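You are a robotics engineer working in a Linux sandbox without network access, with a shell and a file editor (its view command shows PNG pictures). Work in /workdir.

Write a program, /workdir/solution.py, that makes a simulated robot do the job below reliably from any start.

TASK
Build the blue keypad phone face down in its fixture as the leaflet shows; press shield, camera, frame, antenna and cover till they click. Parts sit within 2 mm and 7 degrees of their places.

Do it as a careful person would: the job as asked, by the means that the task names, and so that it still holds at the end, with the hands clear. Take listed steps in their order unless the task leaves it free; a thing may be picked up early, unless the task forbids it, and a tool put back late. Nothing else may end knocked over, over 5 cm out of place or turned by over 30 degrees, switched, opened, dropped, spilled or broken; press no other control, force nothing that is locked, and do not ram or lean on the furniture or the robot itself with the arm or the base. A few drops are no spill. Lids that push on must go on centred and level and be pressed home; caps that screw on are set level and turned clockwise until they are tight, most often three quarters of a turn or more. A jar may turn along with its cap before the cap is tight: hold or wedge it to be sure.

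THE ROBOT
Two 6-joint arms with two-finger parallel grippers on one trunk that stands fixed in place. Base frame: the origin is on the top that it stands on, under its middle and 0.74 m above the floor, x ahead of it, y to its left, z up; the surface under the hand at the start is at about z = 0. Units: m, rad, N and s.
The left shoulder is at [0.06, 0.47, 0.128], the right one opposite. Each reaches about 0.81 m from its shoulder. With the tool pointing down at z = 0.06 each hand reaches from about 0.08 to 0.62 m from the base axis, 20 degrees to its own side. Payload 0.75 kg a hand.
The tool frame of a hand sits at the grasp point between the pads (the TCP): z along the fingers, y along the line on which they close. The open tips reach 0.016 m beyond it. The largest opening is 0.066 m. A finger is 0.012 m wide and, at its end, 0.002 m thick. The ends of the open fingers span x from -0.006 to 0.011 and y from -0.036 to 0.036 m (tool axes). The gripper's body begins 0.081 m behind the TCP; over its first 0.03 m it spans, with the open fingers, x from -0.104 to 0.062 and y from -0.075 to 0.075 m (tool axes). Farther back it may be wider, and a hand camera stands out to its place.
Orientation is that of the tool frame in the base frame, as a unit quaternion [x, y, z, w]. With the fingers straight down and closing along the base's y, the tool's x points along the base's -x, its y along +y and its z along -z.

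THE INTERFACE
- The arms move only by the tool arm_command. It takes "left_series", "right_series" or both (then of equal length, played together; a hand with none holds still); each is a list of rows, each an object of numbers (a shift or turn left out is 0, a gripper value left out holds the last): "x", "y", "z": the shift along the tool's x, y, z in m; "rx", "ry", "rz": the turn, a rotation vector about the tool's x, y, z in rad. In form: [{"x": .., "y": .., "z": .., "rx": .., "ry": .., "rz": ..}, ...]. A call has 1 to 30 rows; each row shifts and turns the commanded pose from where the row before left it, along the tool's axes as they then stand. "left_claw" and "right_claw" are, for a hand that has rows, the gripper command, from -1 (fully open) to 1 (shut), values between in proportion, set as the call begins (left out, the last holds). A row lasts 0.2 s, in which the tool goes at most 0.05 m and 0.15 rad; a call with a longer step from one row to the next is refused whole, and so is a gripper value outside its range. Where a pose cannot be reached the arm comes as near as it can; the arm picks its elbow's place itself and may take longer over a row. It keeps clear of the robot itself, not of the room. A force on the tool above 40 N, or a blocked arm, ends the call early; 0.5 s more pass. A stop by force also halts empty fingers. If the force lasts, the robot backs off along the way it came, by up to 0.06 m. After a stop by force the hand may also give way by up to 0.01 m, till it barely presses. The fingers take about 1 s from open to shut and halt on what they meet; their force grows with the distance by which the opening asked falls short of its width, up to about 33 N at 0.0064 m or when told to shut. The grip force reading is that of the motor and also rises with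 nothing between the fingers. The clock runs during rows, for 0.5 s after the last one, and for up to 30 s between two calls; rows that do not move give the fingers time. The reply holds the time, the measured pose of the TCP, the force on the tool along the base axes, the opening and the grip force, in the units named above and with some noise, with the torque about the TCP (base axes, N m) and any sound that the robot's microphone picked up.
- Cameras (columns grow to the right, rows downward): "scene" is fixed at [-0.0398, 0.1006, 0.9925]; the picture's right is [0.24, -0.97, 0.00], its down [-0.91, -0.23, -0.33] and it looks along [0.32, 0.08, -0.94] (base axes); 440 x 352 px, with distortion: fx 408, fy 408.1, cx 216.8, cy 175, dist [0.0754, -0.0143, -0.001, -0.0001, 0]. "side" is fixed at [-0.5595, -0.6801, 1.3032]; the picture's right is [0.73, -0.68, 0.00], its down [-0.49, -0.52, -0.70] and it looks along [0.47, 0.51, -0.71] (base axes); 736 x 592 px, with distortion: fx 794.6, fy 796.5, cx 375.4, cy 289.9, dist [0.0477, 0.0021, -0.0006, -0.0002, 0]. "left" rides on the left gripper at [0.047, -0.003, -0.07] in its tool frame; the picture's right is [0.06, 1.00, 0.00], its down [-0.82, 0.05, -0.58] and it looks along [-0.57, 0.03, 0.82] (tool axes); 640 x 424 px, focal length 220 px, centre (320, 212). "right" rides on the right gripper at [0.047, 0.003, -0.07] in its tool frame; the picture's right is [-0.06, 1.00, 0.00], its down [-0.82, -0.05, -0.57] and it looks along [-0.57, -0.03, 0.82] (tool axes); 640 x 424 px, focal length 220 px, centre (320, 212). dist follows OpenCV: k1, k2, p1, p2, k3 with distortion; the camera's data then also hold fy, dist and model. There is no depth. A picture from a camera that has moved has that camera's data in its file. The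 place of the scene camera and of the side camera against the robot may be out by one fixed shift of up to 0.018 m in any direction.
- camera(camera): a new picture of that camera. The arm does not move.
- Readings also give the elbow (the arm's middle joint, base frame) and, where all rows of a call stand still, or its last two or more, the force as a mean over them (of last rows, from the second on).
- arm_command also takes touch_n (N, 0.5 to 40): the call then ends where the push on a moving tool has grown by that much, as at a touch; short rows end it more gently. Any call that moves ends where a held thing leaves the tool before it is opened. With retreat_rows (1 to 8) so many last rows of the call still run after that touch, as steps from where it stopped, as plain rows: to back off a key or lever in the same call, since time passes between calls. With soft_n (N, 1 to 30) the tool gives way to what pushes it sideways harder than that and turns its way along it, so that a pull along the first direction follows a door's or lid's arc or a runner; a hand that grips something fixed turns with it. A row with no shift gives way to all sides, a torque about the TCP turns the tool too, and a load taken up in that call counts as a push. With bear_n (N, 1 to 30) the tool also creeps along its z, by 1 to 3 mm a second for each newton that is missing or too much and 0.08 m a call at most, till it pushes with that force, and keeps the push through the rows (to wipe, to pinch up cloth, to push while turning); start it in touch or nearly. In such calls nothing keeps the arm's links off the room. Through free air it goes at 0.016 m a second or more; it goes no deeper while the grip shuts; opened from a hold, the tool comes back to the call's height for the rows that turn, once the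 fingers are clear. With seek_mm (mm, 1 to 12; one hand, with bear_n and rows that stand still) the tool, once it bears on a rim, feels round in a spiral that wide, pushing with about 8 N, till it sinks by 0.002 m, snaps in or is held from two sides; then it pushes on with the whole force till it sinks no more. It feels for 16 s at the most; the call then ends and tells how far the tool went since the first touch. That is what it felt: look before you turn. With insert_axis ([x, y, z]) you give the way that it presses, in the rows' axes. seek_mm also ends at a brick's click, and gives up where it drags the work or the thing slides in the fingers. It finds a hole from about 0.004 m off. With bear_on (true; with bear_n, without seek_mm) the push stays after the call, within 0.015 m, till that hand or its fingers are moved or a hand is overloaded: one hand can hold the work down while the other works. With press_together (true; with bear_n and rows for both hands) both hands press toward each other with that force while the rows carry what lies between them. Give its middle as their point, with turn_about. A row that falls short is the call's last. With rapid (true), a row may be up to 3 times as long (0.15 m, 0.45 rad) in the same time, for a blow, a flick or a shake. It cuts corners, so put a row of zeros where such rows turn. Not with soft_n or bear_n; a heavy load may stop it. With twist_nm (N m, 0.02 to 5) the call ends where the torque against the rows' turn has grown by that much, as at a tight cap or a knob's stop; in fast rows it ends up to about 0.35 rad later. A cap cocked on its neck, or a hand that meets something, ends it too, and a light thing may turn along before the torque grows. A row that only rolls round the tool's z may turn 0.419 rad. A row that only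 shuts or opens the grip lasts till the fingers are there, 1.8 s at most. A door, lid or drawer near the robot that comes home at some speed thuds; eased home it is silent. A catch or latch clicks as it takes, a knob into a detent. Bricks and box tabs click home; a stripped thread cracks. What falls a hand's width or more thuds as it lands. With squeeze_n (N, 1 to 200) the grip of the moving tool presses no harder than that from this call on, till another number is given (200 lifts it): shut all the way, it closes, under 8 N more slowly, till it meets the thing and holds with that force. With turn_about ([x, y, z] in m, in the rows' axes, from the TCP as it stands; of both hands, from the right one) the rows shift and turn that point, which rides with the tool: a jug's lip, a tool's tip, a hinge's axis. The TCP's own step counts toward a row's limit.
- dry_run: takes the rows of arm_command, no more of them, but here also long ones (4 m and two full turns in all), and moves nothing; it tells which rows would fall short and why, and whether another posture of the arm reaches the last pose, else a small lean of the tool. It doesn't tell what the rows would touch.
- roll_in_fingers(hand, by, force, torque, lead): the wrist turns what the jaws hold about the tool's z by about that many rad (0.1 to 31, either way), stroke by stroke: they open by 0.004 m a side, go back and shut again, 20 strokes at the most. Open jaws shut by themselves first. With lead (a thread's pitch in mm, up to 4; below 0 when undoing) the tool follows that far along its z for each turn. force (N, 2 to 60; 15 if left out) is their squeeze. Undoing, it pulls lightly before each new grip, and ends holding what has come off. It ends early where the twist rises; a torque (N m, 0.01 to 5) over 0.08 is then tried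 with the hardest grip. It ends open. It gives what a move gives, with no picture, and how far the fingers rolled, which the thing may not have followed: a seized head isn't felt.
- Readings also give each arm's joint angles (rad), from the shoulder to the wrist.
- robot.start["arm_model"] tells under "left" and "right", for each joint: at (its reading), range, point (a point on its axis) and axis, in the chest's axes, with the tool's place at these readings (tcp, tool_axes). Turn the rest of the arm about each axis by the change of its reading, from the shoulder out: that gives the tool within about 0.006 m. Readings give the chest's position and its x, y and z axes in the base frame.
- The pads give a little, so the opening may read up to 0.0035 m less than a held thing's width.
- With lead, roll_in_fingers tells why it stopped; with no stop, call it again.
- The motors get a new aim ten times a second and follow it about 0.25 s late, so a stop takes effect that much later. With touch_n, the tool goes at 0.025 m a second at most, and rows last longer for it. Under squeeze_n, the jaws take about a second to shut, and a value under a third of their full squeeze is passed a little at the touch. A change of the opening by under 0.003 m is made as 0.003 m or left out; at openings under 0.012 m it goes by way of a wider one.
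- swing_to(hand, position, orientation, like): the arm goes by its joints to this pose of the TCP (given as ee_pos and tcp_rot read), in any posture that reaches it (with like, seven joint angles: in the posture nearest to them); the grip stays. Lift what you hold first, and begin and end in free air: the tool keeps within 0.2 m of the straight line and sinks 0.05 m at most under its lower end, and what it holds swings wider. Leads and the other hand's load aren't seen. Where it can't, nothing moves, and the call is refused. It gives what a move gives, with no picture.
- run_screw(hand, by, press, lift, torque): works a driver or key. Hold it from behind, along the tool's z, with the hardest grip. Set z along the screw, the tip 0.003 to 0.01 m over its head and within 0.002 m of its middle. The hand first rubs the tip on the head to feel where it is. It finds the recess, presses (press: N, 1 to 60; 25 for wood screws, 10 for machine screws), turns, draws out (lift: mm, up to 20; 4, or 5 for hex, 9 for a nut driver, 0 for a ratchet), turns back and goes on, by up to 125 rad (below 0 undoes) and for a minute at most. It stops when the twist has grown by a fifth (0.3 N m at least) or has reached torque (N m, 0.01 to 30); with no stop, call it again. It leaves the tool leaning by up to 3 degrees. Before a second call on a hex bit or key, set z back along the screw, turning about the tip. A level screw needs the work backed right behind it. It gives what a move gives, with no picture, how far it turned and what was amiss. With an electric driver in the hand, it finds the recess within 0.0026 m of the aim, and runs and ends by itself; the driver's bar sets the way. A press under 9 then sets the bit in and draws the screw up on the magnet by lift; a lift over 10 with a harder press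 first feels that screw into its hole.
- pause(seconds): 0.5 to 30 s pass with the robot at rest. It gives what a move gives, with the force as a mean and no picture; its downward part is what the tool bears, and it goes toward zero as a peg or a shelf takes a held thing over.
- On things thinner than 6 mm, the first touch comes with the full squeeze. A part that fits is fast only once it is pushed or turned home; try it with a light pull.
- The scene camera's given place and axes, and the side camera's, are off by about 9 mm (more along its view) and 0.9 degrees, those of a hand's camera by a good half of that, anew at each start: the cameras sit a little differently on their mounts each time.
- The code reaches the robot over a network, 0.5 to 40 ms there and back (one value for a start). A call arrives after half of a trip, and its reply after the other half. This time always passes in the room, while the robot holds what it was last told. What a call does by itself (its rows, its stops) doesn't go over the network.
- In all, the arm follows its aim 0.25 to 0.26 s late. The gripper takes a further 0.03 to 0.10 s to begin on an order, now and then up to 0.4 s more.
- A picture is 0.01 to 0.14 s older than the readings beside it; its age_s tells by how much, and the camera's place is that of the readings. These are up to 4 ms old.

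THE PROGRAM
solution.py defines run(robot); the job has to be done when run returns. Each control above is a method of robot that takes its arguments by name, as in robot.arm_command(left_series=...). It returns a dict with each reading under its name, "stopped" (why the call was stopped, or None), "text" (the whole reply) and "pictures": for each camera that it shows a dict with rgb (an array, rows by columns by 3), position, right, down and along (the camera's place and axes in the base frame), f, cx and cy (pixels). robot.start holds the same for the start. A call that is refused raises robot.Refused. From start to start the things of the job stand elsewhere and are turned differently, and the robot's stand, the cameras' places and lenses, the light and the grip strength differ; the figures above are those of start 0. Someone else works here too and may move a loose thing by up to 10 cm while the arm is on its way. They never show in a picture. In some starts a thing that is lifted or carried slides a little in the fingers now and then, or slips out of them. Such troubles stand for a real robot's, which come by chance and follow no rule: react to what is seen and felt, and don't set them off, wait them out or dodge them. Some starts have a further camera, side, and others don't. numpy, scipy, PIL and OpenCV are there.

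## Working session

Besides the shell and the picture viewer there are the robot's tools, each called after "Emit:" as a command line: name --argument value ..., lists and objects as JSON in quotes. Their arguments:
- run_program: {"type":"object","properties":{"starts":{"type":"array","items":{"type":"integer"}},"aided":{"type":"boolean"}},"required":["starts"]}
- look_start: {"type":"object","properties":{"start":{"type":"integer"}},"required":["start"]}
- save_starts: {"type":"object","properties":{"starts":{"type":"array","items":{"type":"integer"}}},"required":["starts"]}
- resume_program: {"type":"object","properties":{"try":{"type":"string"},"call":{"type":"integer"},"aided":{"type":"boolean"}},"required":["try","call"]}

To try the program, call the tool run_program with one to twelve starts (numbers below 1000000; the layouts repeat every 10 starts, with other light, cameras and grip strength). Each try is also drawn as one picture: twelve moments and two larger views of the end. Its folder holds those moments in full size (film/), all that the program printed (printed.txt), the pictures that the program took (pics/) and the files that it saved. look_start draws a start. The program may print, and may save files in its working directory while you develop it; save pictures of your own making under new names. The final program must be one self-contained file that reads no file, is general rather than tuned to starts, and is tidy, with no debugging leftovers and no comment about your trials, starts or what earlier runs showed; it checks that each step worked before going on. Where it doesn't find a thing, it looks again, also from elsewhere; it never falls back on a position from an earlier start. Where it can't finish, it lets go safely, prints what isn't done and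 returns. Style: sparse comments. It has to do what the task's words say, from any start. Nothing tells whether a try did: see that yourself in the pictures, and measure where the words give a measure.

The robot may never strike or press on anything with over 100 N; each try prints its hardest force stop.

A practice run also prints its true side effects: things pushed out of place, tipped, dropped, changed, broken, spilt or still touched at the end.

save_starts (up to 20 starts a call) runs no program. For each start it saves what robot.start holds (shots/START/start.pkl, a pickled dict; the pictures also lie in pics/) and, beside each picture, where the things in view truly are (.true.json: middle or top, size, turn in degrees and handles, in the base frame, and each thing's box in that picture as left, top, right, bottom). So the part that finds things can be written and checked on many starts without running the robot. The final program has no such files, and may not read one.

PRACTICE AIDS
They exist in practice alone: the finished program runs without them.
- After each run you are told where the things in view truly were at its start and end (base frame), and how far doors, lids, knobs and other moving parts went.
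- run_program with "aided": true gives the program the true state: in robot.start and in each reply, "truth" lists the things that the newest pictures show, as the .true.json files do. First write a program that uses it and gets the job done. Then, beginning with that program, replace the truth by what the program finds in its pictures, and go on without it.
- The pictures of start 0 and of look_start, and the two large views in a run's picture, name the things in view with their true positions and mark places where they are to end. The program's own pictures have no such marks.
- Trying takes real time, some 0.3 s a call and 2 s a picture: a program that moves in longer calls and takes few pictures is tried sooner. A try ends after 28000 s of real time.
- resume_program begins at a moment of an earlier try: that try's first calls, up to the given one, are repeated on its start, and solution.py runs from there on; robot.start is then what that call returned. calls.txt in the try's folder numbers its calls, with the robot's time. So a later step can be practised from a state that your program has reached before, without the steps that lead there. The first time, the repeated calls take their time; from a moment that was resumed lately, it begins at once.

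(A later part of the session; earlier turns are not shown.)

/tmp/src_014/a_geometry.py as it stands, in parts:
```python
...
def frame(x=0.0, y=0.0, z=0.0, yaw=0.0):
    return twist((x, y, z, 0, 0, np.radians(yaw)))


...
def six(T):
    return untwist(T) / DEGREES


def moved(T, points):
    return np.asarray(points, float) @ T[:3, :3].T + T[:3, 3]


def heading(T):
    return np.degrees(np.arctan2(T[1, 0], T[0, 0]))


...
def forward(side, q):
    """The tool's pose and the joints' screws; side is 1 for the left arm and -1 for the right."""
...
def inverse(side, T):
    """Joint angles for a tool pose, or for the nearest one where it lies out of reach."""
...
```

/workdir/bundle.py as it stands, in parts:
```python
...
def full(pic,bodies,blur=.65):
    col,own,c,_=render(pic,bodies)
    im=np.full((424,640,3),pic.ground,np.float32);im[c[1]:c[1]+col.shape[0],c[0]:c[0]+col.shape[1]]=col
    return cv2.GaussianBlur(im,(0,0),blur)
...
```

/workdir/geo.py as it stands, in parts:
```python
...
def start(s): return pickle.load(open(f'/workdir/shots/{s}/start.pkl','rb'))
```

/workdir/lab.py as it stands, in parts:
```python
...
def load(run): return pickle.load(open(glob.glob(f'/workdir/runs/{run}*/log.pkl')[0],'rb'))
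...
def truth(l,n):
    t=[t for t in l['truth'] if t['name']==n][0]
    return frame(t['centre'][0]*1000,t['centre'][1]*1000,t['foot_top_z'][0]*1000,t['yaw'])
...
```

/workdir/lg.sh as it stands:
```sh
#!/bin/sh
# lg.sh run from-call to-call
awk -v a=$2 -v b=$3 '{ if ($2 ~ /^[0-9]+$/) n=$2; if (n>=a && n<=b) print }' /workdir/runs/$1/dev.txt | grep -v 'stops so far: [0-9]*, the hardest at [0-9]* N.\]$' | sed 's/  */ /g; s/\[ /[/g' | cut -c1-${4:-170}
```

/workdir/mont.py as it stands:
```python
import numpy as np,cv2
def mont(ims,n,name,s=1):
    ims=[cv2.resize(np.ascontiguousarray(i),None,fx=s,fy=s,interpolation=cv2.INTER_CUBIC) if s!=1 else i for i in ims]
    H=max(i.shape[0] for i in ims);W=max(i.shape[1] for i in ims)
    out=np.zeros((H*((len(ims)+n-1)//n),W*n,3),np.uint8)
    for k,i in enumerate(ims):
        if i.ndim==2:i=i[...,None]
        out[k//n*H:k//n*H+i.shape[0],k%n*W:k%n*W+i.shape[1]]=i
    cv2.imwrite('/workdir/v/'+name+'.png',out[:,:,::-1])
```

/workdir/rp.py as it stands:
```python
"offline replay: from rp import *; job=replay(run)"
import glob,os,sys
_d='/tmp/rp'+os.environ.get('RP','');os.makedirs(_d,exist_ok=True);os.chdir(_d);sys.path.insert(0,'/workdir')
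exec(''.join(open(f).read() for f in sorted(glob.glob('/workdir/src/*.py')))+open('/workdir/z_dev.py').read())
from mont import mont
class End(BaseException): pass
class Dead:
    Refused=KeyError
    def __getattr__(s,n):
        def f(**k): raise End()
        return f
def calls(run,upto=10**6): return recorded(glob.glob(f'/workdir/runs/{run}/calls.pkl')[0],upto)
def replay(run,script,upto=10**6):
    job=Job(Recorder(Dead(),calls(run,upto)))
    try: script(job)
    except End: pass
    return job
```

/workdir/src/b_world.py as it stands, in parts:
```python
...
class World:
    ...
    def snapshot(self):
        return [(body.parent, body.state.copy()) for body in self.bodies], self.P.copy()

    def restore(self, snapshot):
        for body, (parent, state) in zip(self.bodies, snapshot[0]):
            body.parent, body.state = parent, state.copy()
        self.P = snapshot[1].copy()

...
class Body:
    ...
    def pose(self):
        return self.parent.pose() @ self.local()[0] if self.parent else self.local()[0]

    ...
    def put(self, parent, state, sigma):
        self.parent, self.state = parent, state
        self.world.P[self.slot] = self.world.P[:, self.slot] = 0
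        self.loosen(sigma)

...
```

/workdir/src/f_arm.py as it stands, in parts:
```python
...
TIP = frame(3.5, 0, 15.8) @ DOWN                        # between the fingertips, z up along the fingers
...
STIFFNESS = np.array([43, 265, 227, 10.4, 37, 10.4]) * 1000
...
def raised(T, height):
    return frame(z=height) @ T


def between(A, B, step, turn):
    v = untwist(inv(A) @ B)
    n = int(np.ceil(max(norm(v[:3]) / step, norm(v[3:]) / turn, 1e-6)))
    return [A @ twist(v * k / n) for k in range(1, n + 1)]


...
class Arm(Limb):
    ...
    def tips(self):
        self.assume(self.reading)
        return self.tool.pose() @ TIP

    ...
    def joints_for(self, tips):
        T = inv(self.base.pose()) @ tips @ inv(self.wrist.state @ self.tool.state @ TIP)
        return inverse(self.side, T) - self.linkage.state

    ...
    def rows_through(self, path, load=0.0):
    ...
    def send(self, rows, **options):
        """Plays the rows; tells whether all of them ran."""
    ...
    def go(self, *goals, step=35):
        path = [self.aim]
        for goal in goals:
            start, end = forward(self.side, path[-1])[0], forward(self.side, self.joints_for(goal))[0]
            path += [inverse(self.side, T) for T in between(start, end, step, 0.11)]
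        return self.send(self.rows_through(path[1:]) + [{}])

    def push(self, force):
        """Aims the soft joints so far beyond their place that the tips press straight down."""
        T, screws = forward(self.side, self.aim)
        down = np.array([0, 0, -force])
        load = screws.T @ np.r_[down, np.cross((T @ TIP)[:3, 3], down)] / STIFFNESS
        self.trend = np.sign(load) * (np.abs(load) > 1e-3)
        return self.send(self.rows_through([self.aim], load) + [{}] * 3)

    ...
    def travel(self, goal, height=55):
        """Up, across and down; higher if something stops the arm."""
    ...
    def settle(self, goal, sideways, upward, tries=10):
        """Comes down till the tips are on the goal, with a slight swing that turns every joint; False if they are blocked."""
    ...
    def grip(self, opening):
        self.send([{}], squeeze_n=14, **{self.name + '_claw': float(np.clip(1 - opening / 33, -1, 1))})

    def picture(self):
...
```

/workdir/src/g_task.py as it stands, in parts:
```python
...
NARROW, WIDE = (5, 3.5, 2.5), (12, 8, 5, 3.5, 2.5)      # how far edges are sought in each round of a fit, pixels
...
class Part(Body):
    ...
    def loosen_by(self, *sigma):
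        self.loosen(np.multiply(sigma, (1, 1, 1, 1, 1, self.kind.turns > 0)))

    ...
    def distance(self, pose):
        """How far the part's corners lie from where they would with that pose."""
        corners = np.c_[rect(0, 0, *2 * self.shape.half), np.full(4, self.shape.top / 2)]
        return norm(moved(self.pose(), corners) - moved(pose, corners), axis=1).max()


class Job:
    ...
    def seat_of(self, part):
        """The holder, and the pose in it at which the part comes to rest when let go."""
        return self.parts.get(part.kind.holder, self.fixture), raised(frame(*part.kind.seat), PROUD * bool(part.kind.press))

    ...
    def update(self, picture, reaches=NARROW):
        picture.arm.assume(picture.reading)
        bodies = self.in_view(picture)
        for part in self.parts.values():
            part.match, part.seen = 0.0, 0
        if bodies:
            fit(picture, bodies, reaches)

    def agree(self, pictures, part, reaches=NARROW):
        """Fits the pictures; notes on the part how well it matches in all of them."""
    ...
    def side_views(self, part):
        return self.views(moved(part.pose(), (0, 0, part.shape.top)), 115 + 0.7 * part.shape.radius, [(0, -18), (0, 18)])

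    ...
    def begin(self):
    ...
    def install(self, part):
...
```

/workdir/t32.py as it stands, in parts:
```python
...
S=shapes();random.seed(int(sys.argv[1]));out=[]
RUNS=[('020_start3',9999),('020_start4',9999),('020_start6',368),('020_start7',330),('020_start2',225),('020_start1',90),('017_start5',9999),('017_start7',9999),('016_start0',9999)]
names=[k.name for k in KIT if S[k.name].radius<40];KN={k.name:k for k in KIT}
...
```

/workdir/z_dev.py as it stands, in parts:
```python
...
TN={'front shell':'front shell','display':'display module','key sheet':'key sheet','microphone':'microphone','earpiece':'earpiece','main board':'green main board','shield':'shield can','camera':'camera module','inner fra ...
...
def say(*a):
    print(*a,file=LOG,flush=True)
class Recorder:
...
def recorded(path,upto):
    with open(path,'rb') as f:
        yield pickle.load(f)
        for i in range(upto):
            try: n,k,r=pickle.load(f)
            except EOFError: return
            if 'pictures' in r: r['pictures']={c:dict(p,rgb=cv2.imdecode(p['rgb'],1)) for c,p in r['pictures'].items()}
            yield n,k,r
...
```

View /workdir/v/a.png

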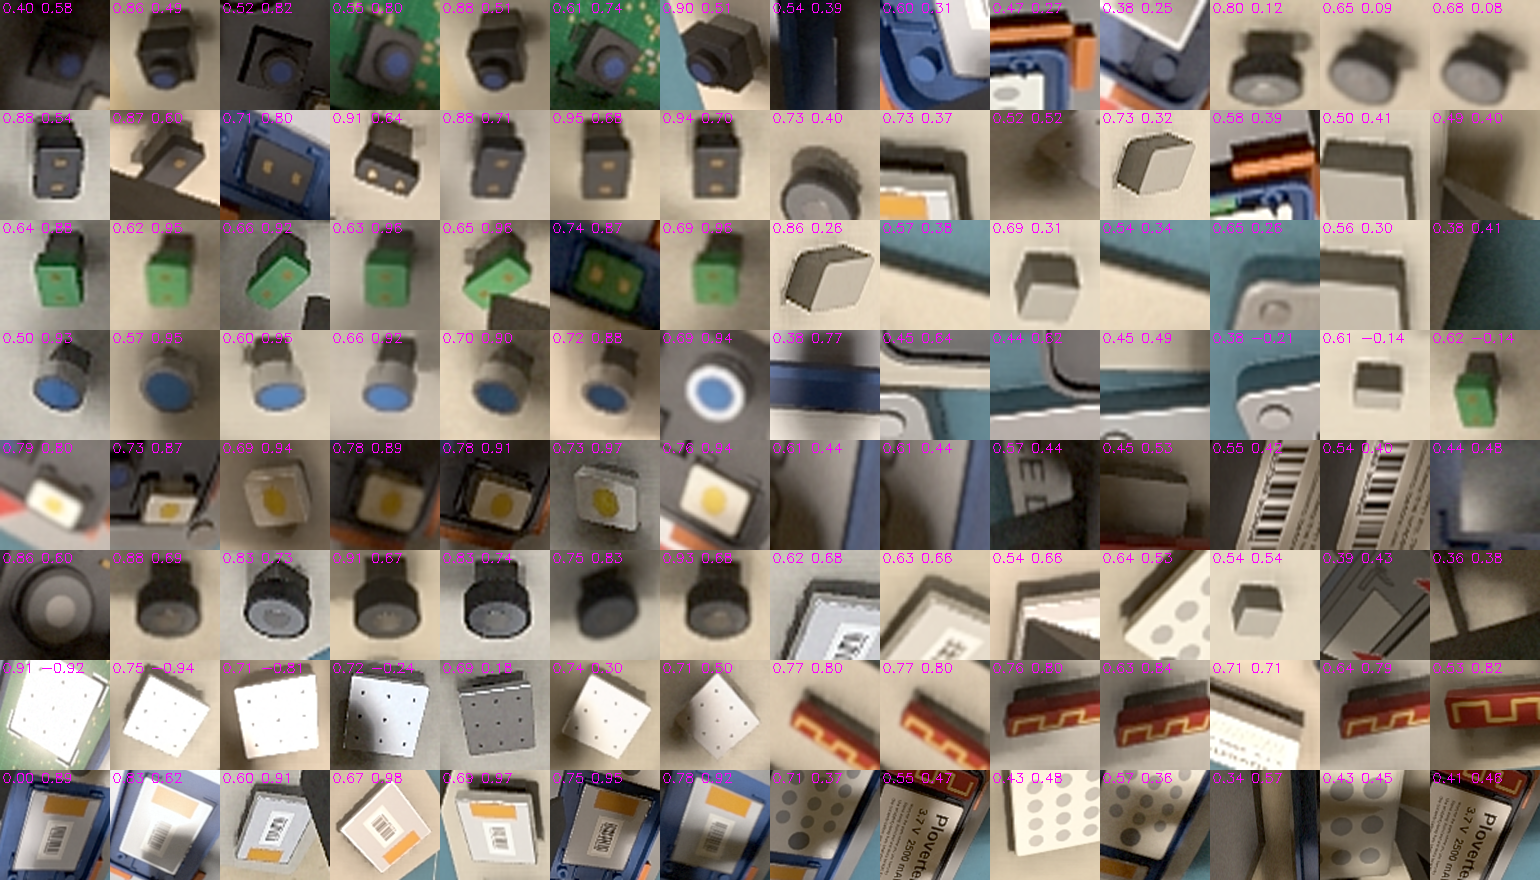

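```bash
cd /workdir; cat > t37.py <<'E'
import pickle,numpy as np,cv2,sys,itertools
np.set_printoptions(precision=2,suppress=True,linewidth=200)
X=[x for x in pickle.load(open('ident.pkl','rb')) if x['dist']<230 and (x['pos'] and x['m']>0 or x['off']>0.5) and x['seen']>12]
Y=[]
for x in X:
    m=cv2.erode(np.uint8(x['own']>0),np.ones((3,3),np.uint8))>0;tot=m.sum();m&=x['free']
    if m.sum()<8 or m.sum()<.5*tot: continue
    x['I']=np.log(x['rgb'][m]+15)-(.03,0,-.03);x['M']=np.log(cv2.GaussianBlur(x['col'],(0,0),.65)[m]+15);Y.append(x)
def feat(x,g,k,lam):
    def f(A):
        G=A.mean(1,keepdims=True);C=A-G
        return np.c_[C-k*C.mean(0),g*(G-G.mean())]
    a,b=f(x['I']),f(x['M']);L=lam**2*len(a)
    return ((a*b).sum()+L)/np.sqrt(((a*a).sum()+L)*((b*b).sum()+L))
names=sorted({x['name'] for x in Y});res=[]
def ev(g,k,lam,show=0):
    mg=[]
    for n in names:
        p=np.array([(feat(x,g,k,lam),x['m']*x['seen']/(x['seen']+6)) for x in Y if x['name']==n and x['pos']]);q=np.array([(feat(x,g,k,lam),x['m']*x['seen']/(x['seen']+6)) for x in Y if x['name']==n and not x['pos']])
        mg.append((np.percentile(p.prod(1),10),q.prod(1).max()))
        if show: print('%-10s'%n,'like',np.percentile(p[:,0],[0,15,50]),np.percentile(q[:,0],[50,90,100]),'prod',np.percentile(p.prod(1),[0,15,50]),np.percentile(q.prod(1),[50,90,100]))
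    mg=np.array(mg);return np.sort(mg[:,0]-mg[:,1])[:4].mean(),mg[:,0].min(),mg[:,1].max()
for g,k,lam in itertools.product((0,.1,.2,.35),(0,.4,.6,.8),(.03,.06,.1)): res.append((ev(g,k,lam),g,k,lam))
res.sort(key=lambda r:-r[0][0])
for r in res[:6]: print(np.array(r[0]),r[1:])
ev(*res[0][1:],1)
E
python t37.py
```

```text
[0.11 0.41 0.43] (0.2, 0.4, 0.1)
[0.1  0.34 0.35] (0.2, 0.6, 0.06)
[0.09 0.43 0.47] (0.1, 0.4, 0.1)
[0.09 0.37 0.39] (0.35, 0.4, 0.1)
[0.09 0.41 0.41] (0.2, 0.6, 0.1)
[0.09 0.37 0.41] (0.1, 0.6, 0.06)
antenna    like [0.71 0.83 0.95] [-0.18  0.58  0.73] prod [0.5  0.57 0.72] [-0.08  0.26  0.43]
battery    like [0.68 0.71 0.76] [0.43 0.83 0.94] prod [0.5  0.54 0.64] [0.21 0.32 0.42]
camera     like [0.73 0.78 0.86] [0.4  0.52 0.55] prod [0.23 0.43 0.54] [0.19 0.25 0.34]
display    like [0.6  0.87 0.94] [0.34 0.48 0.52] prod [0.   0.58 0.71] [0.12 0.18 0.31]
earpiece   like [0.7  0.72 0.77] [0.23 0.54 0.57] prod [0.49 0.52 0.57] [0.09 0.23 0.35]
key sheet  like [0.23 0.56 0.64] [0.41 0.7  0.79] prod [0.19 0.46 0.49] [0.16 0.25 0.31]
microphone like [0.82 0.86 0.9 ] [0.3  0.39 0.42] prod [0.42 0.49 0.54] [0.12 0.19 0.22]
motor      like [0.91 0.92 0.95] [0.06 0.57 0.7 ] prod [0.36 0.43 0.56] [0.03 0.18 0.24]
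ringer     like [0.74 0.81 0.87] [0.46 0.76 0.85] prod [0.59 0.61 0.65] [0.16 0.31 0.36]
shield     like [0.42 0.69 0.85] [0.41 0.57 0.69] prod [0.27 0.48 0.64] [0.14 0.27 0.32]
torch      like [0.77 0.86 0.94] [0.36 0.44 0.48] prod [0.49 0.59 0.64] [0.14 0.19 0.21]
```

```bash
cd /workdir; cp -r src /tmp/src_020; cat mk.sh ed.py; cat > x3.py <<'E'
class Stop(BaseException): pass
def drag(arm,force,goal):
    T, screws = forward(arm.side, arm.aim)
    down = np.array([0, 0, -force])
    load = screws.T @ np.r_[down, np.cross((T @ TIP)[:3, 3], down)] / STIFFNESS
    path=[inverse(arm.side,P) for P in between(T,forward(arm.side,arm.joints_for(goal))[0],1.0,0.04)]
    r=arm.send(arm.rows_through(path,load)+[{}]*2)
    say('  drag',arm.robot.n,r,six(inv(goal)@arm.tips()),'F',arm.force)
def look(job,part):
    holder,seat=job.seat_of(part);pics=job.side_views(part)
    part.put(holder,seat,np.zeros(6));part.loosen_by(2,2,1.5,*np.full(3,1+60/part.shape.radius))
    job.agree(pics,part,WIDE[:-1]);job.agree(pics,part,WIDE[-1:]);say('# distance',part.distance(holder.pose()@seat))
def nudge(job,part,force,more):
    arm=job.left;holder,seat=job.seat_of(part);point=(0,0,part.shape.top)
    over=lambda h:frame(*moved(part.pose(),point)+(0,0,h),heading(part.pose()))
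    arm.grip(0);arm.travel(over(14));job.update(arm.picture());arm.settle(over(3.5),0.9,1.2);arm.go(over(0),step=1.5)
    arm.push(force)
    home=holder.pose()@seat;shift=(moved(home,point)-moved(part.pose(),point))*(1,1,0)
    goal=frame(*moved(home,point)+shift*more/norm(shift),heading(home))
    drag(arm,force,goal)
    arm.go(raised(goal,3),raised(goal,22),step=8)
def run(robot):
    t=robot.start['time'];run,upto=min((('020_start1',84,122),('020_start2',224,306),('020_start7',329,453)),key=lambda c:abs(c[2]-t))[:2]
    job=Job(Recorder(robot,recorded(f'/workdir/runs/{run}/calls.pkl',upto)))
    old=Job.seated
    def seated(job,part):
        r=old(job,part)
        if job.left.robot.n>=upto: raise Stop(part)
        return r
    Job.seated=seated
    try:
        job.begin()
        for p in job.parts.values(): job.install(p)
    except Stop as s: part=s.args[0]
    say('RESUMED')
    for k in range(2):
        nudge(job,part,6,2.5);look(job,part)
E
./mk.sh x3.py
```

```text
#!/bin/sh
cd /workdir; if [ -n "$1" ]; then cat src/*.py z_dev.py $1 > solution.py; else cat src/*.py > solution.py; fi; python -c "import ast;ast.parse(open('solution.py').read())"; wc -l solution.py
def sub(f,a,b,n=1):
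    import glob
    p=glob.glob(f'/workdir/src/{f}*.py')[0] if len(f)==1 else '/workdir/'+f
    s=open(p).read();assert s.count(a)>=1,('missing',a[:60]);assert n==0 or s.count(a)==n,('count',s.count(a),a[:60]);open(p,'w').write(s.replace(a,b))
1394 solution.py
```

Emit:
resume_program --try "020_start1" --call 84 --aided true

```text
start 1: the program ran to its end; ended at 174 s after 26 calls; force stops 0; side effects: none; picture: runs/021_start1/film.png
truly, at the start (base frame, m): front shell middle [0.211, 0.334, 0.018], turned -67.0 degrees; green main board middle [0.289, 0.365, 0.015], turned -71.0 degrees; display module middle [0.226, -0.075, 0.015], turned -57.0 degrees; key sheet middle [0.272, -0.154, 0.016], turned -63.0 degrees; earpiece middle [0.278, -0.029, 0.015], turned -60.0 degrees; microphone middle [0.3, -0.067, 0.015], turned -60.0 degrees; ringer speaker middle [0.332, -0.002, 0.016], turned -60.0 degrees; vibration motor middle [0.36, -0.051, 0.016], turned -60.0 degrees; torch lamp middle [0.385, -0.094, 0.016], turned -60.0 degrees; white battery middle [0.437, -0.043, 0.016], turned -57.0 degrees; shield can middle [0.325, -0.11, 0.015], turned -56.0 degrees; camera module middle [0.349, -0.152, 0.018], turned -60.0 degrees; inner frame middle [0.367, 0.395, 0.011], turned -68.0 degrees; antenna block middle [0.393, 0.033, 0.016], turned -63.0 degrees; back cover middle [0.446, 0.425, 0.011], turned -70.0 degrees; parts board middle [0.34, -0.069, 0.007], turned -60.0 degrees
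truly, at the end (base frame, m): front shell middle [0.31, 0.17, 0.013], turned -90.0 degrees; green main board middle [0.289, 0.365, 0.015], turned -71.0 degrees; display module middle [0.31, 0.14, 0.012], turned -90.0 degrees; key sheet middle [0.272, -0.154, 0.016], turned -63.0 degrees; earpiece middle [0.278, -0.029, 0.015], turned -60.0 degrees; microphone middle [0.3, -0.067, 0.015], turned -60.0 degrees; ringer speaker middle [0.332, -0.002, 0.016], turned -60.0 degrees; vibration motor middle [0.36, -0.051, 0.016], turned -60.0 degrees; torch lamp middle [0.385, -0.094, 0.016], turned -60.0 degrees; white battery middle [0.437, -0.043, 0.016], turned -57.0 degrees; shield can middle [0.325, -0.11, 0.015], turned -56.0 degrees; camera module middle [0.349, -0.152, 0.018], turned -60.0 degrees; inner frame middle [0.367, 0.395, 0.011], turned -68.0 degrees; antenna block middle [0.393, 0.033, 0.016], turned -63.0 degrees; back cover middle [0.446, 0.425, 0.011], turned -70.0 degrees; brown mailer left front ear middle [0.222, -0.43, 0.002], turned to -0.0 degrees (shut 90.0, open 0.0)
truly, parts that move: brown mailer left wall top turns from 90 (shut) to 0 (open) degrees: 0 at the start, 0 to 0 on the way, 0 at the end; brown mailer left front ear turns from 90 (shut) to 0 (open) degrees: -0 at the start, -0 to -0 on the way, -0 at the end
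```

```bash
cd /workdir; sed -n '/RESUMED/,$p' runs/021_start1/dev.txt | sed 's/  */ /g' | cut -c1-190 | grep -v '^ look'
```

```text
RESUMED
 grip 85 0 ->0.0 12.9
 go 86 t=142 True [310.97 142.96 28.83] [-0.22 -3.45 -0.5 -0.04 0.02 0.27]
 tips->part [ 0.41 3.32 -17.75 -0.4 -0.85 -0.28] seat->part [ 1.34 -0.02 0.67 -0.15 -0.51 0. ] open 0.0 F [-0.3 -1. 2.5] true [-0.85 -3.89 -0.87] -90.0 4
 settle 88 True 1 [ 0.33 0.75 -0.18 -0.18 -0.06 -0.09] F [ 3.1 -4.3 -0.7] sag [-1.42 -3.95 -6.08 5.66 -0.03 -0.56]
 go 89 t=145 True [310.89 142.95 14.89] [ 0.56 0.83 0.61 -0.11 -0.15 -0.12]
 push 90 6 True F [-1.79 0. 8.19] tips [311.85 142.62 14.47]
 drag 91 True [ 3.17 1.02 0.38 0.53 -0.19 -0.47] F [ 2.78 -6.79 2.57]
 go 92 t=150 True [310.84 146.75 36.21] [ 0.46 2.84 -0.6 0.31 0.05 0.05]
 go 93 t=152 True [329.95 132.24 58.75] [ 1.74 1.75 0.04 -0.14 -0.3 -0.1 ]
 grip 94 66 ->65.6 0.0
 go 96 t=155 True [303.17 122.49 58.75] [-0.08 -0.16 -0.25 0.27 -0.04 -0.2 ]
 tips->part [-18.14 -1.18 -50.7 -19.77 -2.79 -18.88] seat->part [-0.31 -0.1 -0.09 -1.35 0.33 -0.13] open 65.6 F [ 2.4 -4.9 -0.5] true [-0.91 -3.56 -0.07] -90.0 0
 tips->part [-18.12 -1.19 -50.7 -19.88 -2.76 -18.85] seat->part [-0.3 -0.08 -0.07 -1.51 0.35 -0.08] open 65.6 F [ 2.4 -4.9 -0.5] true [-1.06 -3.55 -0.06] -90.0 0
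# distance 0.7341555031148935
 grip 98 0 ->0.0 14.0
 go 99 t=161 True [311.19 144.54 28.08] [ 1.9 0.55 0.04 -0.07 0.06 -0.08]
 tips->part [ -1.64 -0.82 -18.24 -1.47 0.06 0.09] seat->part [-0.28 -0.08 -0.04 -1.43 0.5 -0.07] open 0.0 F [ 0.6 -1. 2. ] true [-1. -3.57 -0.08] -90.0 0
 settle 101 True 1 [ 0.22 0.33 -0.29 -0.1 0.05 0.36] F [ 2.9 -4.7 -0.9] sag [-1.21 -9.82 1.34 5.5 -1.72 2.11]
 go 102 t=164 True [311.12 144.56 14.1 ] [-0.48 0.49 0.58 0.02 -0.29 0.24]
 push 103 6 True F [ 0.33 -2.34 8.79] tips [311.59 145.07 14.66]
 drag 104 True [-3.25 0.66 0.56 0. 0.61 -0.28] F [-3.49 5.49 8.31]
 go 105 t=169 True [310.96 141.82 36.14] [-1.7 1.59 0.05 0.18 0.25 0.3 ]
 go 106 t=171 True [330.18 133.85 57.96] [ 0.31 0.5 -0.34 -0.17 -0.06 0.11]
 grip 107 66 ->65.8 0.1
 go 109 t=174 True [303.4 124.11 57.96] [-1.12 0.74 -0.1 0.07 -0.12 -0.06]
 tips->part [-15.55 -2.02 -49.83 -19.89 -2.26 -18.93] seat->part [ 0.07 0.18 -0.07 -1.69 0.57 -0.05] open 65.8 F [ 2.8 -5.1 0. ] true [-1.36 -4.27 -0.03] -90.0 0
 tips->part [-15.55 -2.05 -49.88 -20.06 -2.24 -18.96] seat->part [ 0.08 0.18 -0.08 -1.89 0.58 -0.07] open 65.8 F [ 2.8 -5.1 0. ] true [-1.43 -4.31 -0. ] -90.0 0
# distance 0.9315126725983589
```

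Emit:
resume_program --try "020_start2" --call 224 --aided true

```text
start 2: the program ran to its end; ended at 373 s after 28 calls; force stops 0; side effects: none; picture: runs/022_start2/film.png
truly, at the start (base frame, m): front shell middle [0.231, 0.444, 0.018], turned -89.0 degrees; green main board middle [0.315, 0.442, 0.015], turned -93.0 degrees; display module middle [0.159, -0.067, 0.015], turned -74.0 degrees; key sheet middle [0.18, -0.156, 0.016], turned -80.0 degrees; earpiece middle [0.222, -0.038, 0.015], turned -77.0 degrees; microphone middle [0.232, -0.081, 0.015], turned -77.0 degrees; ringer speaker middle [0.281, -0.028, 0.016], turned -77.0 degrees; vibration motor middle [0.294, -0.083, 0.016], turned -77.0 degrees; torch lamp middle [0.305, -0.131, 0.016], turned -77.0 degrees; white battery middle [0.369, -0.098, 0.016], turned -74.0 degrees; shield can middle [0.243, -0.129, 0.015], turned -73.0 degrees; camera module middle [0.254, -0.176, 0.018], turned -77.0 degrees; inner frame middle [0.399, 0.441, 0.011], turned -90.0 degrees; antenna block middle [0.349, -0.012, 0.016], turned -80.0 degrees; back cover middle [0.483, 0.439, 0.011], turned -92.0 degrees; parts board middle [0.27, -0.094, 0.007], turned -77.0 degrees
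truly, at the end (base frame, m): front shell middle [0.31, 0.17, 0.013], turned -90.0 degrees; green main board middle [0.315, 0.442, 0.015], turned -93.0 degrees; display module middle [0.31, 0.14, 0.012], turned -90.0 degrees; key sheet middle [0.31, 0.197, 0.011], turned -90.0 degrees; earpiece middle [0.31, 0.112, 0.012], turned -90.0 degrees; microphone middle [0.31, 0.23, 0.012], turned -90.0 degrees; ringer speaker middle [0.281, -0.028, 0.016], turned -77.0 degrees; vibration motor middle [0.294, -0.083, 0.016], turned -77.0 degrees; torch lamp middle [0.305, -0.131, 0.016], turned -77.0 degrees; white battery middle [0.369, -0.098, 0.016], turned -74.0 degrees; shield can middle [0.243, -0.129, 0.015], turned -73.0 degrees; camera module middle [0.254, -0.176, 0.018], turned -77.0 degrees; inner frame middle [0.399, 0.441, 0.011], turned -90.0 degrees; antenna block middle [0.349, -0.012, 0.016], turned -80.0 degrees; back cover middle [0.483, 0.439, 0.011], turned -92.0 degrees; brown mailer left wall top middle [0.308, -0.387, 0.002], turned to 0.0 degrees (shut 90.0, open 0.0)
truly, parts that move: brown mailer left wall top turns from 90 (shut) to 0 (open) degrees: 0 at the start, 0 to 0 on the way, 0 at the end; brown mailer left front ear turns from 90 (shut) to 0 (open) degrees: -0 at the start, -0 to -0 on the way, -0 at the end
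```

Emit:
resume_program --try "020_start7" --call 329 --aided true

```text
start 7: the program ran to its end; ended at 523 s after 27 calls; force stops 0; side effects: none; picture: runs/023_start7/film.png
truly, at the start (base frame, m): front shell middle [0.22, 0.421, 0.018], turned -89.0 degrees; green main board middle [0.304, 0.42, 0.015], turned -93.0 degrees; display module middle [0.179, -0.046, 0.015], turned -90.0 degrees; key sheet middle [0.174, -0.138, 0.016], turned -96.0 degrees; earpiece middle [0.248, -0.036, 0.015], turned -93.0 degrees; microphone middle [0.245, -0.08, 0.015], turned -93.0 degrees; ringer speaker middle [0.307, -0.043, 0.016], turned -93.0 degrees; vibration motor middle [0.304, -0.099, 0.016], turned -93.0 degrees; torch lamp middle [0.302, -0.149, 0.016], turned -93.0 degrees; white battery middle [0.373, -0.135, 0.016], turned -90.0 degrees; shield can middle [0.243, -0.13, 0.015], turned -89.0 degrees; camera module middle [0.24, -0.178, 0.018], turned -93.0 degrees; inner frame middle [0.388, 0.419, 0.011], turned -90.0 degrees; antenna block middle [0.377, -0.047, 0.016], turned -96.0 degrees; back cover middle [0.472, 0.418, 0.011], turned -92.0 degrees; parts board middle [0.278, -0.104, 0.007], turned -93.0 degrees
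truly, at the end (base frame, m): front shell middle [0.31, 0.17, 0.013], turned -90.0 degrees; green main board middle [0.309, 0.171, 0.016], turned -90.0 degrees; display module middle [0.31, 0.141, 0.012], turned -90.0 degrees; key sheet middle [0.309, 0.197, 0.011], turned -90.0 degrees; earpiece middle [0.31, 0.112, 0.012], turned -90.0 degrees; microphone middle [0.31, 0.23, 0.012], turned -90.0 degrees; ringer speaker middle [0.307, -0.043, 0.016], turned -93.0 degrees; vibration motor middle [0.304, -0.099, 0.016], turned -93.0 degrees; torch lamp middle [0.302, -0.149, 0.016], turned -93.0 degrees; white battery middle [0.373, -0.135, 0.016], turned -90.0 degrees; shield can middle [0.309, 0.155, 0.017], turned -90.0 degrees; camera module middle [0.309, 0.122, 0.021], turned -88.0 degrees; inner frame middle [0.388, 0.419, 0.011], turned -90.0 degrees; antenna block middle [0.377, -0.047, 0.016], turned -96.0 degrees; back cover middle [0.472, 0.418, 0.011], turned -92.0 degrees; brown mailer left wall top middle [0.308, -0.387, 0.002], turned to 0.0 degrees (shut 90.0, open 0.0)
truly, parts that move: brown mailer left wall top turns from 90 (shut) to 0 (open) degrees: 0 at the start, 0 to 0 on the way, 0 at the end
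```

```bash
cd /workdir; for r in 022_start2 023_start7; do sed -n '/RESUMED/,$p' runs/$r/dev.txt | sed 's/  */ /g; s/tips->part [^]]*\]//' | cut -c1-170 | grep -v '^ look\|^ go\|^ grip'; done
```

```text
RESUMED
  seat->part [ 0.24 -1.48 1. -8.99 3.81 -0.01] open 0.0 F [-0.1 -1.7 2.9] true [ 4.15 -5.61 -0.85] -90.0 10
 settle 228 True 1 [ 0.19 0.29 0.11 -0.33 0.18 0.18] F [ 2. -5. -1.3] sag [ 2.9 -12.19 2.74 12.93 -0.62 2.26]
 push 230 6 True F [ 1.3 -2.8 9.29] tips [305.37 117.18 15.2 ]
 drag 231 True [ 0.71 -3.13 1.44 -0.01 0.16 -0.47] F [-2.53 -0.92 11.88]
  seat->part [-0.29 0.58 -0.24 1.52 5.16 0.5 ] open 65.5 F [-0.5 1.1 0.6] true [ 4.05 -5.17 0.39] -90.0 0
  seat->part [-0.38 0.59 -0.19 1.69 6.42 0.62] open 65.5 F [-0.5 1.1 0.6] true [ 4.01 -5.27 0.31] -90.0 0
# distance 1.0704509331757015
  seat->part [-0.36 0.57 -0.18 1.57 6.23 0.64] open 0.0 F [-0.5 0. 1.4] true [ 4.02 -5.25 0.31] -90.0 0
 settle 243 True 3 [ 0.41 -0.16 0.03 0.35 0.13 0.12] F [ 2.9 -6. -1.1] sag [ 4.42 -10.53 4.24 7.55 -9.07 2.78]
 push 245 6 True F [-0.87 -0.69 9.14] tips [306.96 116.85 13.85]
 drag 246 True [ 0.19 2.52 0.3 0.46 -0.37 0.33] F [ 3.96 -5.54 3.03]
  seat->part [-0.46 0.04 0. 1.41 6.04 0.13] open 65.9 F [-0.3 0.2 0.7] true [ 3.55 -5.33 0.13] -90.0 0
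  seat->part [-0.5 0. 0. 1.3 6.88 0.14] open 65.9 F [-0.3 0.2 0.7] true [ 3.59 -5.37 0.12] -90.0 0
# distance 0.735755863798805
RESUMED
  seat->part [-2.74 0.81 0.7 0.55 6.48 -4.28] open 0.0 F [-1. 0.3 1.6] true [10.8 3.78 -0.54] -96.0 8
 settle 333 True 1 [ 0.7 -0.48 0.87 -0.1 0.09 0.17] F [ 2.8 -5.5 -2. ] sag [ 0.41 -7.76 1.59 4.82 -6.29 1.28]
 ! 335 None ['heard: snap']
 push 335 6 True F [ 1.23 -0.91 6.91] tips [297.43 119.31 25.75]
 drag 336 True [-3.09 0.45 -0.45 -0.51 0.38 1.04] F [-1.42 5.44 6.78]
  seat->part [ 0.17 -0.33 -0.5 -1.73 0.85 0.92] open 66.0 F [ 2.7 -4.7 -1.3] true [10.95 2.74 0.66] -88.0 0
  seat->part [ 0.18 -0.36 -0.61 -1.97 0.96 0.92] open 66.0 F [ 2.7 -4.7 -1.3] true [10.98 2.82 0.76] -88.0 0
# distance 0.9392653692237258
  seat->part [ 0.18 -0.34 -0.61 -2. 0.97 0.95] open 0.0 F [ 0.9 -0.4 1.3] true [10.99 2.83 0.77] -88.0 0
 settle 347 True 2 [ 0.19 -0. -0.66 -0. -0.1 -0.18] F [ 2.8 -5.1 -0.7] sag [-2.31 -8.2 3.69 4.36 -8.73 -4.73]
 push 349 6 True F [ 0.21 0.83 10.1 ] tips [298.34 117.29 26.13]
 drag 350 True [ 1.13 -0.07 0.13 -0.21 -0.72 0.16] F [ 4.03 -6.59 2.52]
  seat->part [-0.32 0.05 -0.7 0.41 1.28 -1.88] open 65.8 F [ 3. -6.1 -1.1] true [10.58 4.32 0.83] -88.0 0
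  seat->part [-0.29 0.02 -0.72 0.24 1.23 -2.03] open 65.8 F [ 3. -6.1 -1.1] true [10.6 4.32 0.83] -88.0 0
# distance 0.9817375918281759
```

```bash
cd /workdir; cat > t38.py <<'E'
from rp import *
for run,names in(('017_start7',['back cover']),('020_start2',['parts board','white battery']),('020_start6',['parts board','ringer speaker','white battery'])):
    last={};seen=set()
    for i,c in enumerate(calls(run)):
        r=c if i==0 else c[2]
        for t in r.get('truth') or []:
            seen.add(t['name'])
            if t['name'] in names:
                v=(*np.round(np.array(t['centre'])*1000),t['yaw']);k=(t['name'],t['centre'][1]>.2)
                if k not in last or norm(np.subtract(v,last[k][0]))>2.5: print(run,i,'prev seen',last.get(k,(0,0))[1],t['name'],np.array(v));last[k]=v,i
                else: last[k]=last[k][0],i
    print(sorted(seen))
E
python -W ignore t38.py; grep -n 'INSTALL\|^PICK' runs/017_start7/dev.txt | tail -5
```

```text
017_start7 0 prev seen 0 back cover [472. 418.  11. -92.]
017_start7 746 prev seen 745 back cover [427. 402.  11. -93.]
['antenna block', 'back cover', 'brown mailer left inner wall', 'brown mailer left wall top', 'camera module', 'display module', 'earpiece', 'front shell', 'green main board', 'inner frame', 'key sheet', 'microphone', 'parts board', 'ringer speaker', 'shield can', 'torch lamp', 'vibration motor', 'white battery']
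020_start2 0 prev seen 0 white battery [369. -98.  16. -74.]
020_start2 0 prev seen 0 parts board [270. -94.   7. -77.]
020_start2 22 prev seen 0 parts board [357. 442.   7. -91.]
020_start2 299 prev seen 298 white battery [371. -96.  16. -75.]
020_start2 303 prev seen 302 white battery [373. -94.  16. -74.]
['antenna block', 'back cover', 'brown mailer left front ear', 'brown mailer left wall top', 'camera module', 'display module', 'earpiece', 'front shell', 'green main board', 'inner frame', 'key sheet', 'microphone', 'parts board', 'ringer speaker', 'shield can', 'torch lamp', 'vibration motor', 'white battery']
020_start6 0 prev seen 0 ringer speaker [ 292.  -10.   16. -111.]
020_start6 0 prev seen 0 white battery [ 325. -117.   16. -108.]
020_start6 0 prev seen 0 parts board [ 245.  -58.    7. -111.]
020_start6 22 prev seen 0 parts board [ 343.  378.    7. -100.]
020_start6 399 prev seen 398 ringer speaker [ 292.  -10.   31. -112.]
020_start6 399 prev seen 398 white battery [ 324. -117.   23. -109.]
020_start6 399 prev seen 398 parts board [ 245.  -56.   16. -112.]
020_start6 401 prev seen 400 ringer speaker [ 374.  104.   40. -120.]
020_start6 401 prev seen 400 white battery [ 390.   -6.   26. -117.]
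020_start6 401 prev seen 400 parts board [ 320.   65.   26. -120.]
020_start6 403 prev seen 402 white battery [ 387.   -8.   33. -119.]
020_start6 403 prev seen 402 parts board [ 319.   65.   29. -122.]
020_start6 404 prev seen 403 ringer speaker [ 375.  104.   38. -123.]
020_start6 404 prev seen 403 white battery [ 386.   -8.   41. -120.]
020_start6 404 prev seen 403 parts board [ 319.   66.   34. -123.]
020_start6 406 prev seen 405 white battery [ 383.   -9.   40. -121.]
020_start6 408 prev seen 407 parts board [ 317.   66.   32. -124.]
020_start6 410 prev seen 409 ringer speaker [ 374.  102.   39. -124.]
020_start6 410 prev seen 409 white battery [ 382.  -10.   38. -122.]
020_start6 412 prev seen 411 white battery [ 380.  -11.   40. -123.]
020_start6 414 prev seen 413 ringer speaker [ 371.   99.   45. -126.]
020_start6 414 prev seen 413 white battery [ 378.  -12.   29. -123.]
020_start6 414 prev seen 413 parts board [ 316.   66.   25. -126.]
020_start6 439 prev seen 438 ringer speaker [ 374.  104.   39. -123.]
020_start6 439 prev seen 438 white battery [ 385.   -8.   38. -120.]
020_start6 439 prev seen 438 parts board [ 319.   67.   32. -123.]
020_start6 441 prev seen 440 white battery [ 385.   -7.   42. -120.]
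020_start6 449 prev seen 448 white battery [ 384.   -9.   41. -121.]
020_start6 451 prev seen 450 ringer speaker [ 371.   99.   45. -124.]
020_start6 451 prev seen 450 white battery [ 381.  -11.   29. -121.]
020_start6 451 prev seen 450 parts board [ 317.   66.   25. -124.]
020_start6 479 prev seen 478 ringer speaker [ 367.  105.   50. -118.]
020_start6 479 prev seen 478 white battery [ 386.   -6.   56. -116.]
020_start6 479 prev seen 478 parts board [ 316.   64.   36. -118.]
020_start6 481 prev seen 480 ringer speaker [323. 194.  40. -87.]
020_start6 481 prev seen 480 white battery [397. 108.  40. -86.]
020_start6 481 prev seen 480 parts board [301. 133.  33. -88.]
020_start6 482 prev seen 481 ringer speaker [324.  95.  53. -69.]
020_start6 482 prev seen 481 white battery [421.  36.  50. -68.]
020_start6 482 prev seen 481 parts board [323.  31.  38. -70.]
020_start6 483 prev seen 482 ringer speaker [334.  70.  29. -64.]
020_start6 483 prev seen 482 white battery [420.  37.  27. -59.]
020_start6 483 prev seen 482 parts board [323.  32.  21. -70.]
020_start6 502 prev seen 501 ringer speaker [336.  70.  32. -66.]
020_start6 502 prev seen 501 white battery [421.  34.  30. -61.]
020_start6 502 prev seen 501 parts board [324.  32.  29. -72.]
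020_start6 504 prev seen 503 ringer speaker [ 453.  -78.    3. -129.]
020_start6 504 prev seen 503 white battery [ 400.  -64.   11. -133.]
020_start6 504 prev seen 503 parts board [ 287.   49.   21. -119.]
['antenna block', 'back cover', 'brown mailer left wall top', 'camera module', 'display module', 'earpiece', 'front shell', 'green main board', 'inner frame', 'key sheet', 'microphone', 'parts board', 'ringer speaker', 'shield can', 'torch lamp', 'vibration motor', 'white battery']
709:INSTALL 673 t=1058 ['antenna']
710:PICK 673 t=1058 ['right', 'antenna']
738:PICK 698 t=1097 ['left', 'antenna']
783:INSTALL 744 t=1171 ['back cover']
784:PICK 744 t=1171 ['left', 'back cover']
```

```bash
cd /workdir; cat > t39.py <<'E'
from rp import *
old=Job.side_views;rows=[]
def sv(job,part):
    pics=old(job,part);holder,seat=job.seat_of(part)
    if part.distance(holder.pose()@seat)<6:
        s0=job.world.snapshot();job.quiet+=1
        part.put(holder,seat,np.zeros(6));part.loosen_by(2,2,1.5,*np.full(3,1+60/part.shape.radius))
        job.agree(pics,part,WIDE[:-1]);m=job.agree(pics,part,WIDE[-1:]);t=job.left.robot.truth.get(TN[part.kind.name])
        print('%-8s'%part.kind.name[:8],'d %.2f m %.2f'%(part.distance(holder.pose()@seat),m),np.round(six(inv(holder.pose()@seat)@part.pose()),1),'TILT' if t and t['tilt']>1 else '',flush=True)
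        job.quiet-=1;job.world.restore(s0)
    return pics
Job.side_views=sv
def script(job):
    job.begin()
    for p in job.parts.values(): job.install(p)
for run in sys.argv[1:]: replay(*(lambda r,n:(r,script,int(n)))(*run.split(':')))
E
export OMP_NUM_THREADS=1 OPENBLAS_NUM_THREADS=1; (RP=0 python -W ignore t39.py 020_start3:9999 020_start7:330 > /tmp/a0 & RP=1 python -W ignore t39.py 020_start4:9999 020_start6:367 020_start2:225 >/tmp/a1; wait); cat /tmp/a0 /tmp/a1 | grep -v looking | sort | sed 's/  */ /g'
```

```text
antenna d 0.90 m 0.78 [-0.1 0.3 0.7 -0.3 0.5 0.2] 
antenna d 1.09 m 0.70 [-0.4 -0.2 0.6 -0.2 2.4 -0.6] 
back cov d 1.16 m 0.69 [-0.2 0.1 0.1 -1.1 0.4 -0.1] 
back cov d 1.20 m 0.69 [-0.2 0.4 0.4 -0.6 -0.2 -0.5] 
battery d 0.74 m 0.88 [ 0. -0.4 -0.3 0. 0.6 -0. ] 
battery d 1.13 m 0.84 [ 0.5 0.3 -0.7 0.2 0.4 -0.1] 
battery d 3.32 m 0.86 [ 1.7 -0.2 1.3 0.3 -3. -0. ] TILT
camera d 0.82 m 0.61 [-0.5 0.2 0.4 0.8 2.1 0.1] 
camera d 0.98 m 0.58 [-0.6 0.8 -0.1 1.1 2.7 -1.6] 
camera d 1.02 m 0.62 [-0.7 0. 0.5 0.3 1.7 2.1] 
camera d 3.22 m 0.61 [-2.8 0.7 0.8 0.4 7. -4.7] TILT
display d 0.82 m 0.87 [-0.2 0.1 -0.1 -1.9 0.2 0. ] 
display d 0.87 m 0.87 [-0.2 0.1 -0.1 -1.9 0.5 -0.1] 
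display d 0.90 m 0.87 [-0. -0.4 -0.1 -1.7 0.4 -0.1] 
display d 0.97 m 0.79 [-0.2 -0. -0.2 -2. 0.3 -0. ] 
display d 1.15 m 0.75 [-0. -0.3 -0.4 -1.3 0.7 -0.2] 
earpiece d 0.91 m 0.65 [-0.1 -0.4 -0.1 -0.7 8.3 -0.8] 
earpiece d 0.96 m 0.66 [ 0.1 -0.5 -0.2 -0.7 5.5 -1.1] 
earpiece d 1.05 m 0.69 [-0.3 0.7 0.1 3.3 5.4 1. ] 
earpiece d 1.14 m 0.64 [ 0.1 -0.6 0.1 -2.9 6.7 -0.2] 
earpiece d 2.79 m 0.66 [ 0.1 -1.4 1.1 -8.3 5.1 0.1] TILT
front sh d 0.67 m 0.71 [-0.4 -0.2 0.5 -0. -0. 0. ] 
front sh d 0.68 m 0.67 [-0.1 0.3 0.5 0.1 -0. 0.1] 
front sh d 0.71 m 0.70 [-0. 0.3 0.4 -0.3 -0. -0. ] 
front sh d 0.76 m 0.72 [-0.2 0.3 0.4 -0.1 -0.2 -0.2] 
front sh d 0.76 m 0.73 [ 0.2 0.5 0.2 -0.3 -0.1 0. ] 
inner fr d 0.94 m 0.80 [-0.2 0.1 -0.8 -0. 0.1 -0. ] 
inner fr d 1.27 m 0.80 [-0.2 0.1 -1. 0.1 0.1 0.3] 
inner fr d 1.37 m 0.76 [ 0.4 0.4 -1.1 0.1 0.1 -0.1] 
key shee d 0.96 m 0.91 [ 0. 0.1 0.1 -1.5 0.3 -0.4] 
key shee d 0.99 m 0.93 [ 0.3 0.2 0.2 -1.3 0.3 -0.1] 
key shee d 1.02 m 0.89 [-0.5 0.4 -0. -1.3 0.4 -0.2] 
key shee d 1.10 m 0.89 [-0.5 -0.1 0.1 -1.7 0.4 -0.2] 
key shee d 1.15 m 0.93 [ 0.2 0.7 0.2 -1.2 0.2 -0.2] 
key shee d 4.55 m 0.95 [-2.6 0.2 1.5 -1.4 3.1 -0.9] TILT
main boa d 1.23 m 0.68 [-0.2 0.1 0.8 0.7 0.1 0.1] 
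main boa d 1.35 m 0.75 [-0.2 -0.1 0.9 0.6 0.2 -0. ] 
main boa d 1.62 m 0.73 [ 0.1 0.2 1.1 0.8 0.2 -0.2] 
main boa d 1.62 m 0.73 [-0.3 -0.3 1. 0.7 0.3 -0.1] 
micropho d 0.61 m 0.63 [-0.2 0.1 -0. 1.8 5.6 0.8] 
micropho d 0.79 m 0.62 [-0.2 0.1 0.3 2.2 3.9 1.5] 
micropho d 0.86 m 0.59 [-0.4 -0.1 0.2 2.8 5.5 0.8] 
micropho d 1.04 m 0.69 [-0.9 0.2 0.1 2.2 5.1 0.6] 
micropho d 1.94 m 0.64 [-0.5 0.7 0.6 10.2 3.4 3.1] 
motor d 0.76 m 0.68 [-0. 0.4 0.1 1.8 4.4 0.1] 
motor d 3.96 m 0.63 [-1. 0.4 1.4 8.5 17.7 0.4] 
ringer d 0.63 m 0.82 [-0.5 -0.3 0.1 -0.1 1.2 -0.2] 
ringer d 0.79 m 0.85 [-0.4 0. 0.4 0.1 1.9 -0.1] 
shield d 1.00 m 0.89 [-0.1 -0.3 0.6 0. 1.8 -0.2] 
shield d 1.02 m 0.82 [-0.4 -0.5 0.4 0.2 1.4 0.1] 
shield d 1.31 m 0.87 [-0.4 -0.5 0.6 -0.1 2.5 -0.2] 
shield d 1.40 m 0.89 [-0.3 -0.5 0.6 -0.1 2.7 0.6] 
torch d 0.44 m 0.78 [ 0.1 0.1 0.1 1.4 -1.7 2. ] 
torch d 0.46 m 0.82 [-0.2 0.3 -0.1 1.7 0.8 1. ] 
torch d 0.47 m 0.79 [-0.1 0.4 0. 1.9 0.4 1.3] 
```

```bash
cd /workdir; ./lg.sh 020_start4 106 130 200 | sed 's/^ look \([0-9]*\) .*\(key sh [^ ]*\).*/ look \1 \2/; s/ sag.*//'; cat > t40.py <<'E'
exec(open('t37.py').read().split("names=sorted")[0])
for n in sorted({x['name'] for x in Y}):
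    def sc(x):
        l=max(feat(x,.2,.5,.1),0);w=x['seen']/(x['seen']+400);return x['m']*x['seen']/(x['seen']+6)*(w+(1-w)*l)**2
    p=np.array([sc(x) for x in Y if x['name']==n and x['pos']]);q=np.array([sc(x) for x in Y if x['name']==n and not x['pos']])
    print('%-10s'%n,np.percentile(p,[0,15,50]),np.percentile(q,[50,90,100]))
E
python t40.py
```

```text
 look 106 key sh 0.78/432
 tips->part [0.58 -2.8 -24.67 -0.03 -0.24 -90.45] seat->part [252.16 -82.7 4.71 0.34 0.36 7.94] open 66.0 F [-1.6 8.5 -0.4] true [2.96 -0.86 -0.25] -82.0 0
 settle 108 True 2 [0.6 -0.15 0.42 0.13 -0.12 0. ] F [2.7 -9.7 -0.7]
 look 109 key sh 0.73/485
 tips->part [-0.97 -1.22 -11.61 0.33 0.13 -89.99] seat->part [252.08 -82.66 4.8 0.42 0.42 7.93] open 66.0 F [2.7 -9.7 -0.7] true [2.92 -0.91 -0.35] -82.0 0
 settle 110 True 1 [0.67 0.13 0.01 0. 0.08 0.08] F [3.4 -8.9 -0.5]
 grip 111 0 ->54.3 11.4
 go 112 t=160 True [224.19 -55.41 36.63] [0.33 0.09 1.03 -0.09 -0.02 0.06]
 look 113 key sh 0.70/486
 tips->part [-0.53 -0.01 -3.15 0.71 0.08 -89.79] seat->part [250.04 -82.4 26.27 0.53 0.23 8.1 ] open 54.3 F [-0.1 0.4 -2.3] true [3.59 -0.97 0.17] -82.0 0
PLACE 113 t=160 ['left', 'key sheet']
 go 114 t=163 True [307.22 196.02 24.21] [-1.22 -0.85 -0.27 -0.38 0.14 0.06]
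 look 115 key sh 0.75/479
 tips->part [-0.59 -0.05 -3.07 0.24 0.15 -89.84] seat->part [0.29 -1.18 13.04 -0.57 -0.74 -0.01] open 54.3 F [0.1 -0.8 2.2] true [2.33 0.34 0.24] -90.0 1
 settle 116 True 1 [-0.38 -0.07 0.42 -0.25 -0. 0.19] F [3. -4.1 -0.6]
 look 117 key sh 0.80/478
 tips->part [-0.44 -0.04 -3.13 -0.19 0.47 -89.76] seat->part [-1.33 0.04 3.65 -0.42 -0.25 0.3 ] open 54.3 F [3. -4.1 -0.6] true [3.18 -0.34 0.65] -90.0 1
 settle 118 True 1 [-0.38 0.17 0.12 -0.21 -0.23 0.43] F [3.4 -4.7 -0.9]
 look 119 key sh 0.79/487
 tips->part [-0.43 -0.03 -3.19 -0.37 0.57 -89.71] seat->part [-1.53 -0.14 3.41 0.08 -0.25 0.39] open 54.3 F [3.4 -4.7 -0.9] true [2.36 0.42 -0.1 ] -90.0 1
 settle 123 True 4 [0.3 -0.21 0.91 -0.09 -0.03 0.15] F [2.7 -3.3 -0.7]
 look 124 key sh 0.79/483
 tips->part [-0.34 -0.03 -3.22 -0.52 0.71 -89.69] seat->part [-0.94 0.75 3.93 -0.12 -0.12 0.13] open 54.3 F [2.7 -3.3 -0.7] true [2.5 -0.04 0.4 ] -90.0 1
 settle 125 True 1 [0.09 -0.2 0.25 -0.2 0.04 0.16] F [2.9 -3.5 -1.4]
 look 126 key sh 0.79/485
 tips->part [-0.35 -0.03 -3.25 -0.58 0.72 -89.67] seat->part [-0.83 0.54 3.37 -0.03 -0.18 0.14] open 54.3 F [2.9 -3.5 -1.4] true [2.7 0.03 -0.04] -90.0 1
 go 127 t=179 True [307.06 196.17 10.97] [0.88 0.66 1.84 -0.1 0.11 -0.28]
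 release [-0.65 0.85 1.9 -0.11 -0.1 -0.28] F [-1.4 -0.1 7.1]
 grip 128 57.6 ->57.2 0.0
 go 129 t=181 True [308.24 196.78 34.1 ] [1.18 0.64 0.83 -0.11 0.1 0.05]
SEATED 129 t=181 ['key sheet']
 go 130 t=185 True [326.83 186.8 61.41] [0.11 0.66 0.35 -0.51 -0.34 -0.06]
antenna    [0.42 0.51 0.68] [0.01 0.17 0.24]
battery    [0.41 0.46 0.57] [0.16 0.29 0.39]
camera     [0.18 0.39 0.47] [0.11 0.16 0.23]
display    [0.   0.57 0.69] [0.07 0.12 0.17]
earpiece   [0.37 0.4  0.47] [0.03 0.13 0.22]
key sheet  [0.08 0.48 0.51] [0.15 0.23 0.24]
microphone [0.33 0.44 0.45] [0.06 0.09 0.1 ]
motor      [0.34 0.41 0.54] [0.01 0.1  0.17]
ringer     [0.5  0.55 0.58] [0.1  0.25 0.31]
shield     [0.18 0.38 0.62] [0.08 0.14 0.18]
torch      [0.38 0.55 0.61] [0.06 0.09 0.11]
```

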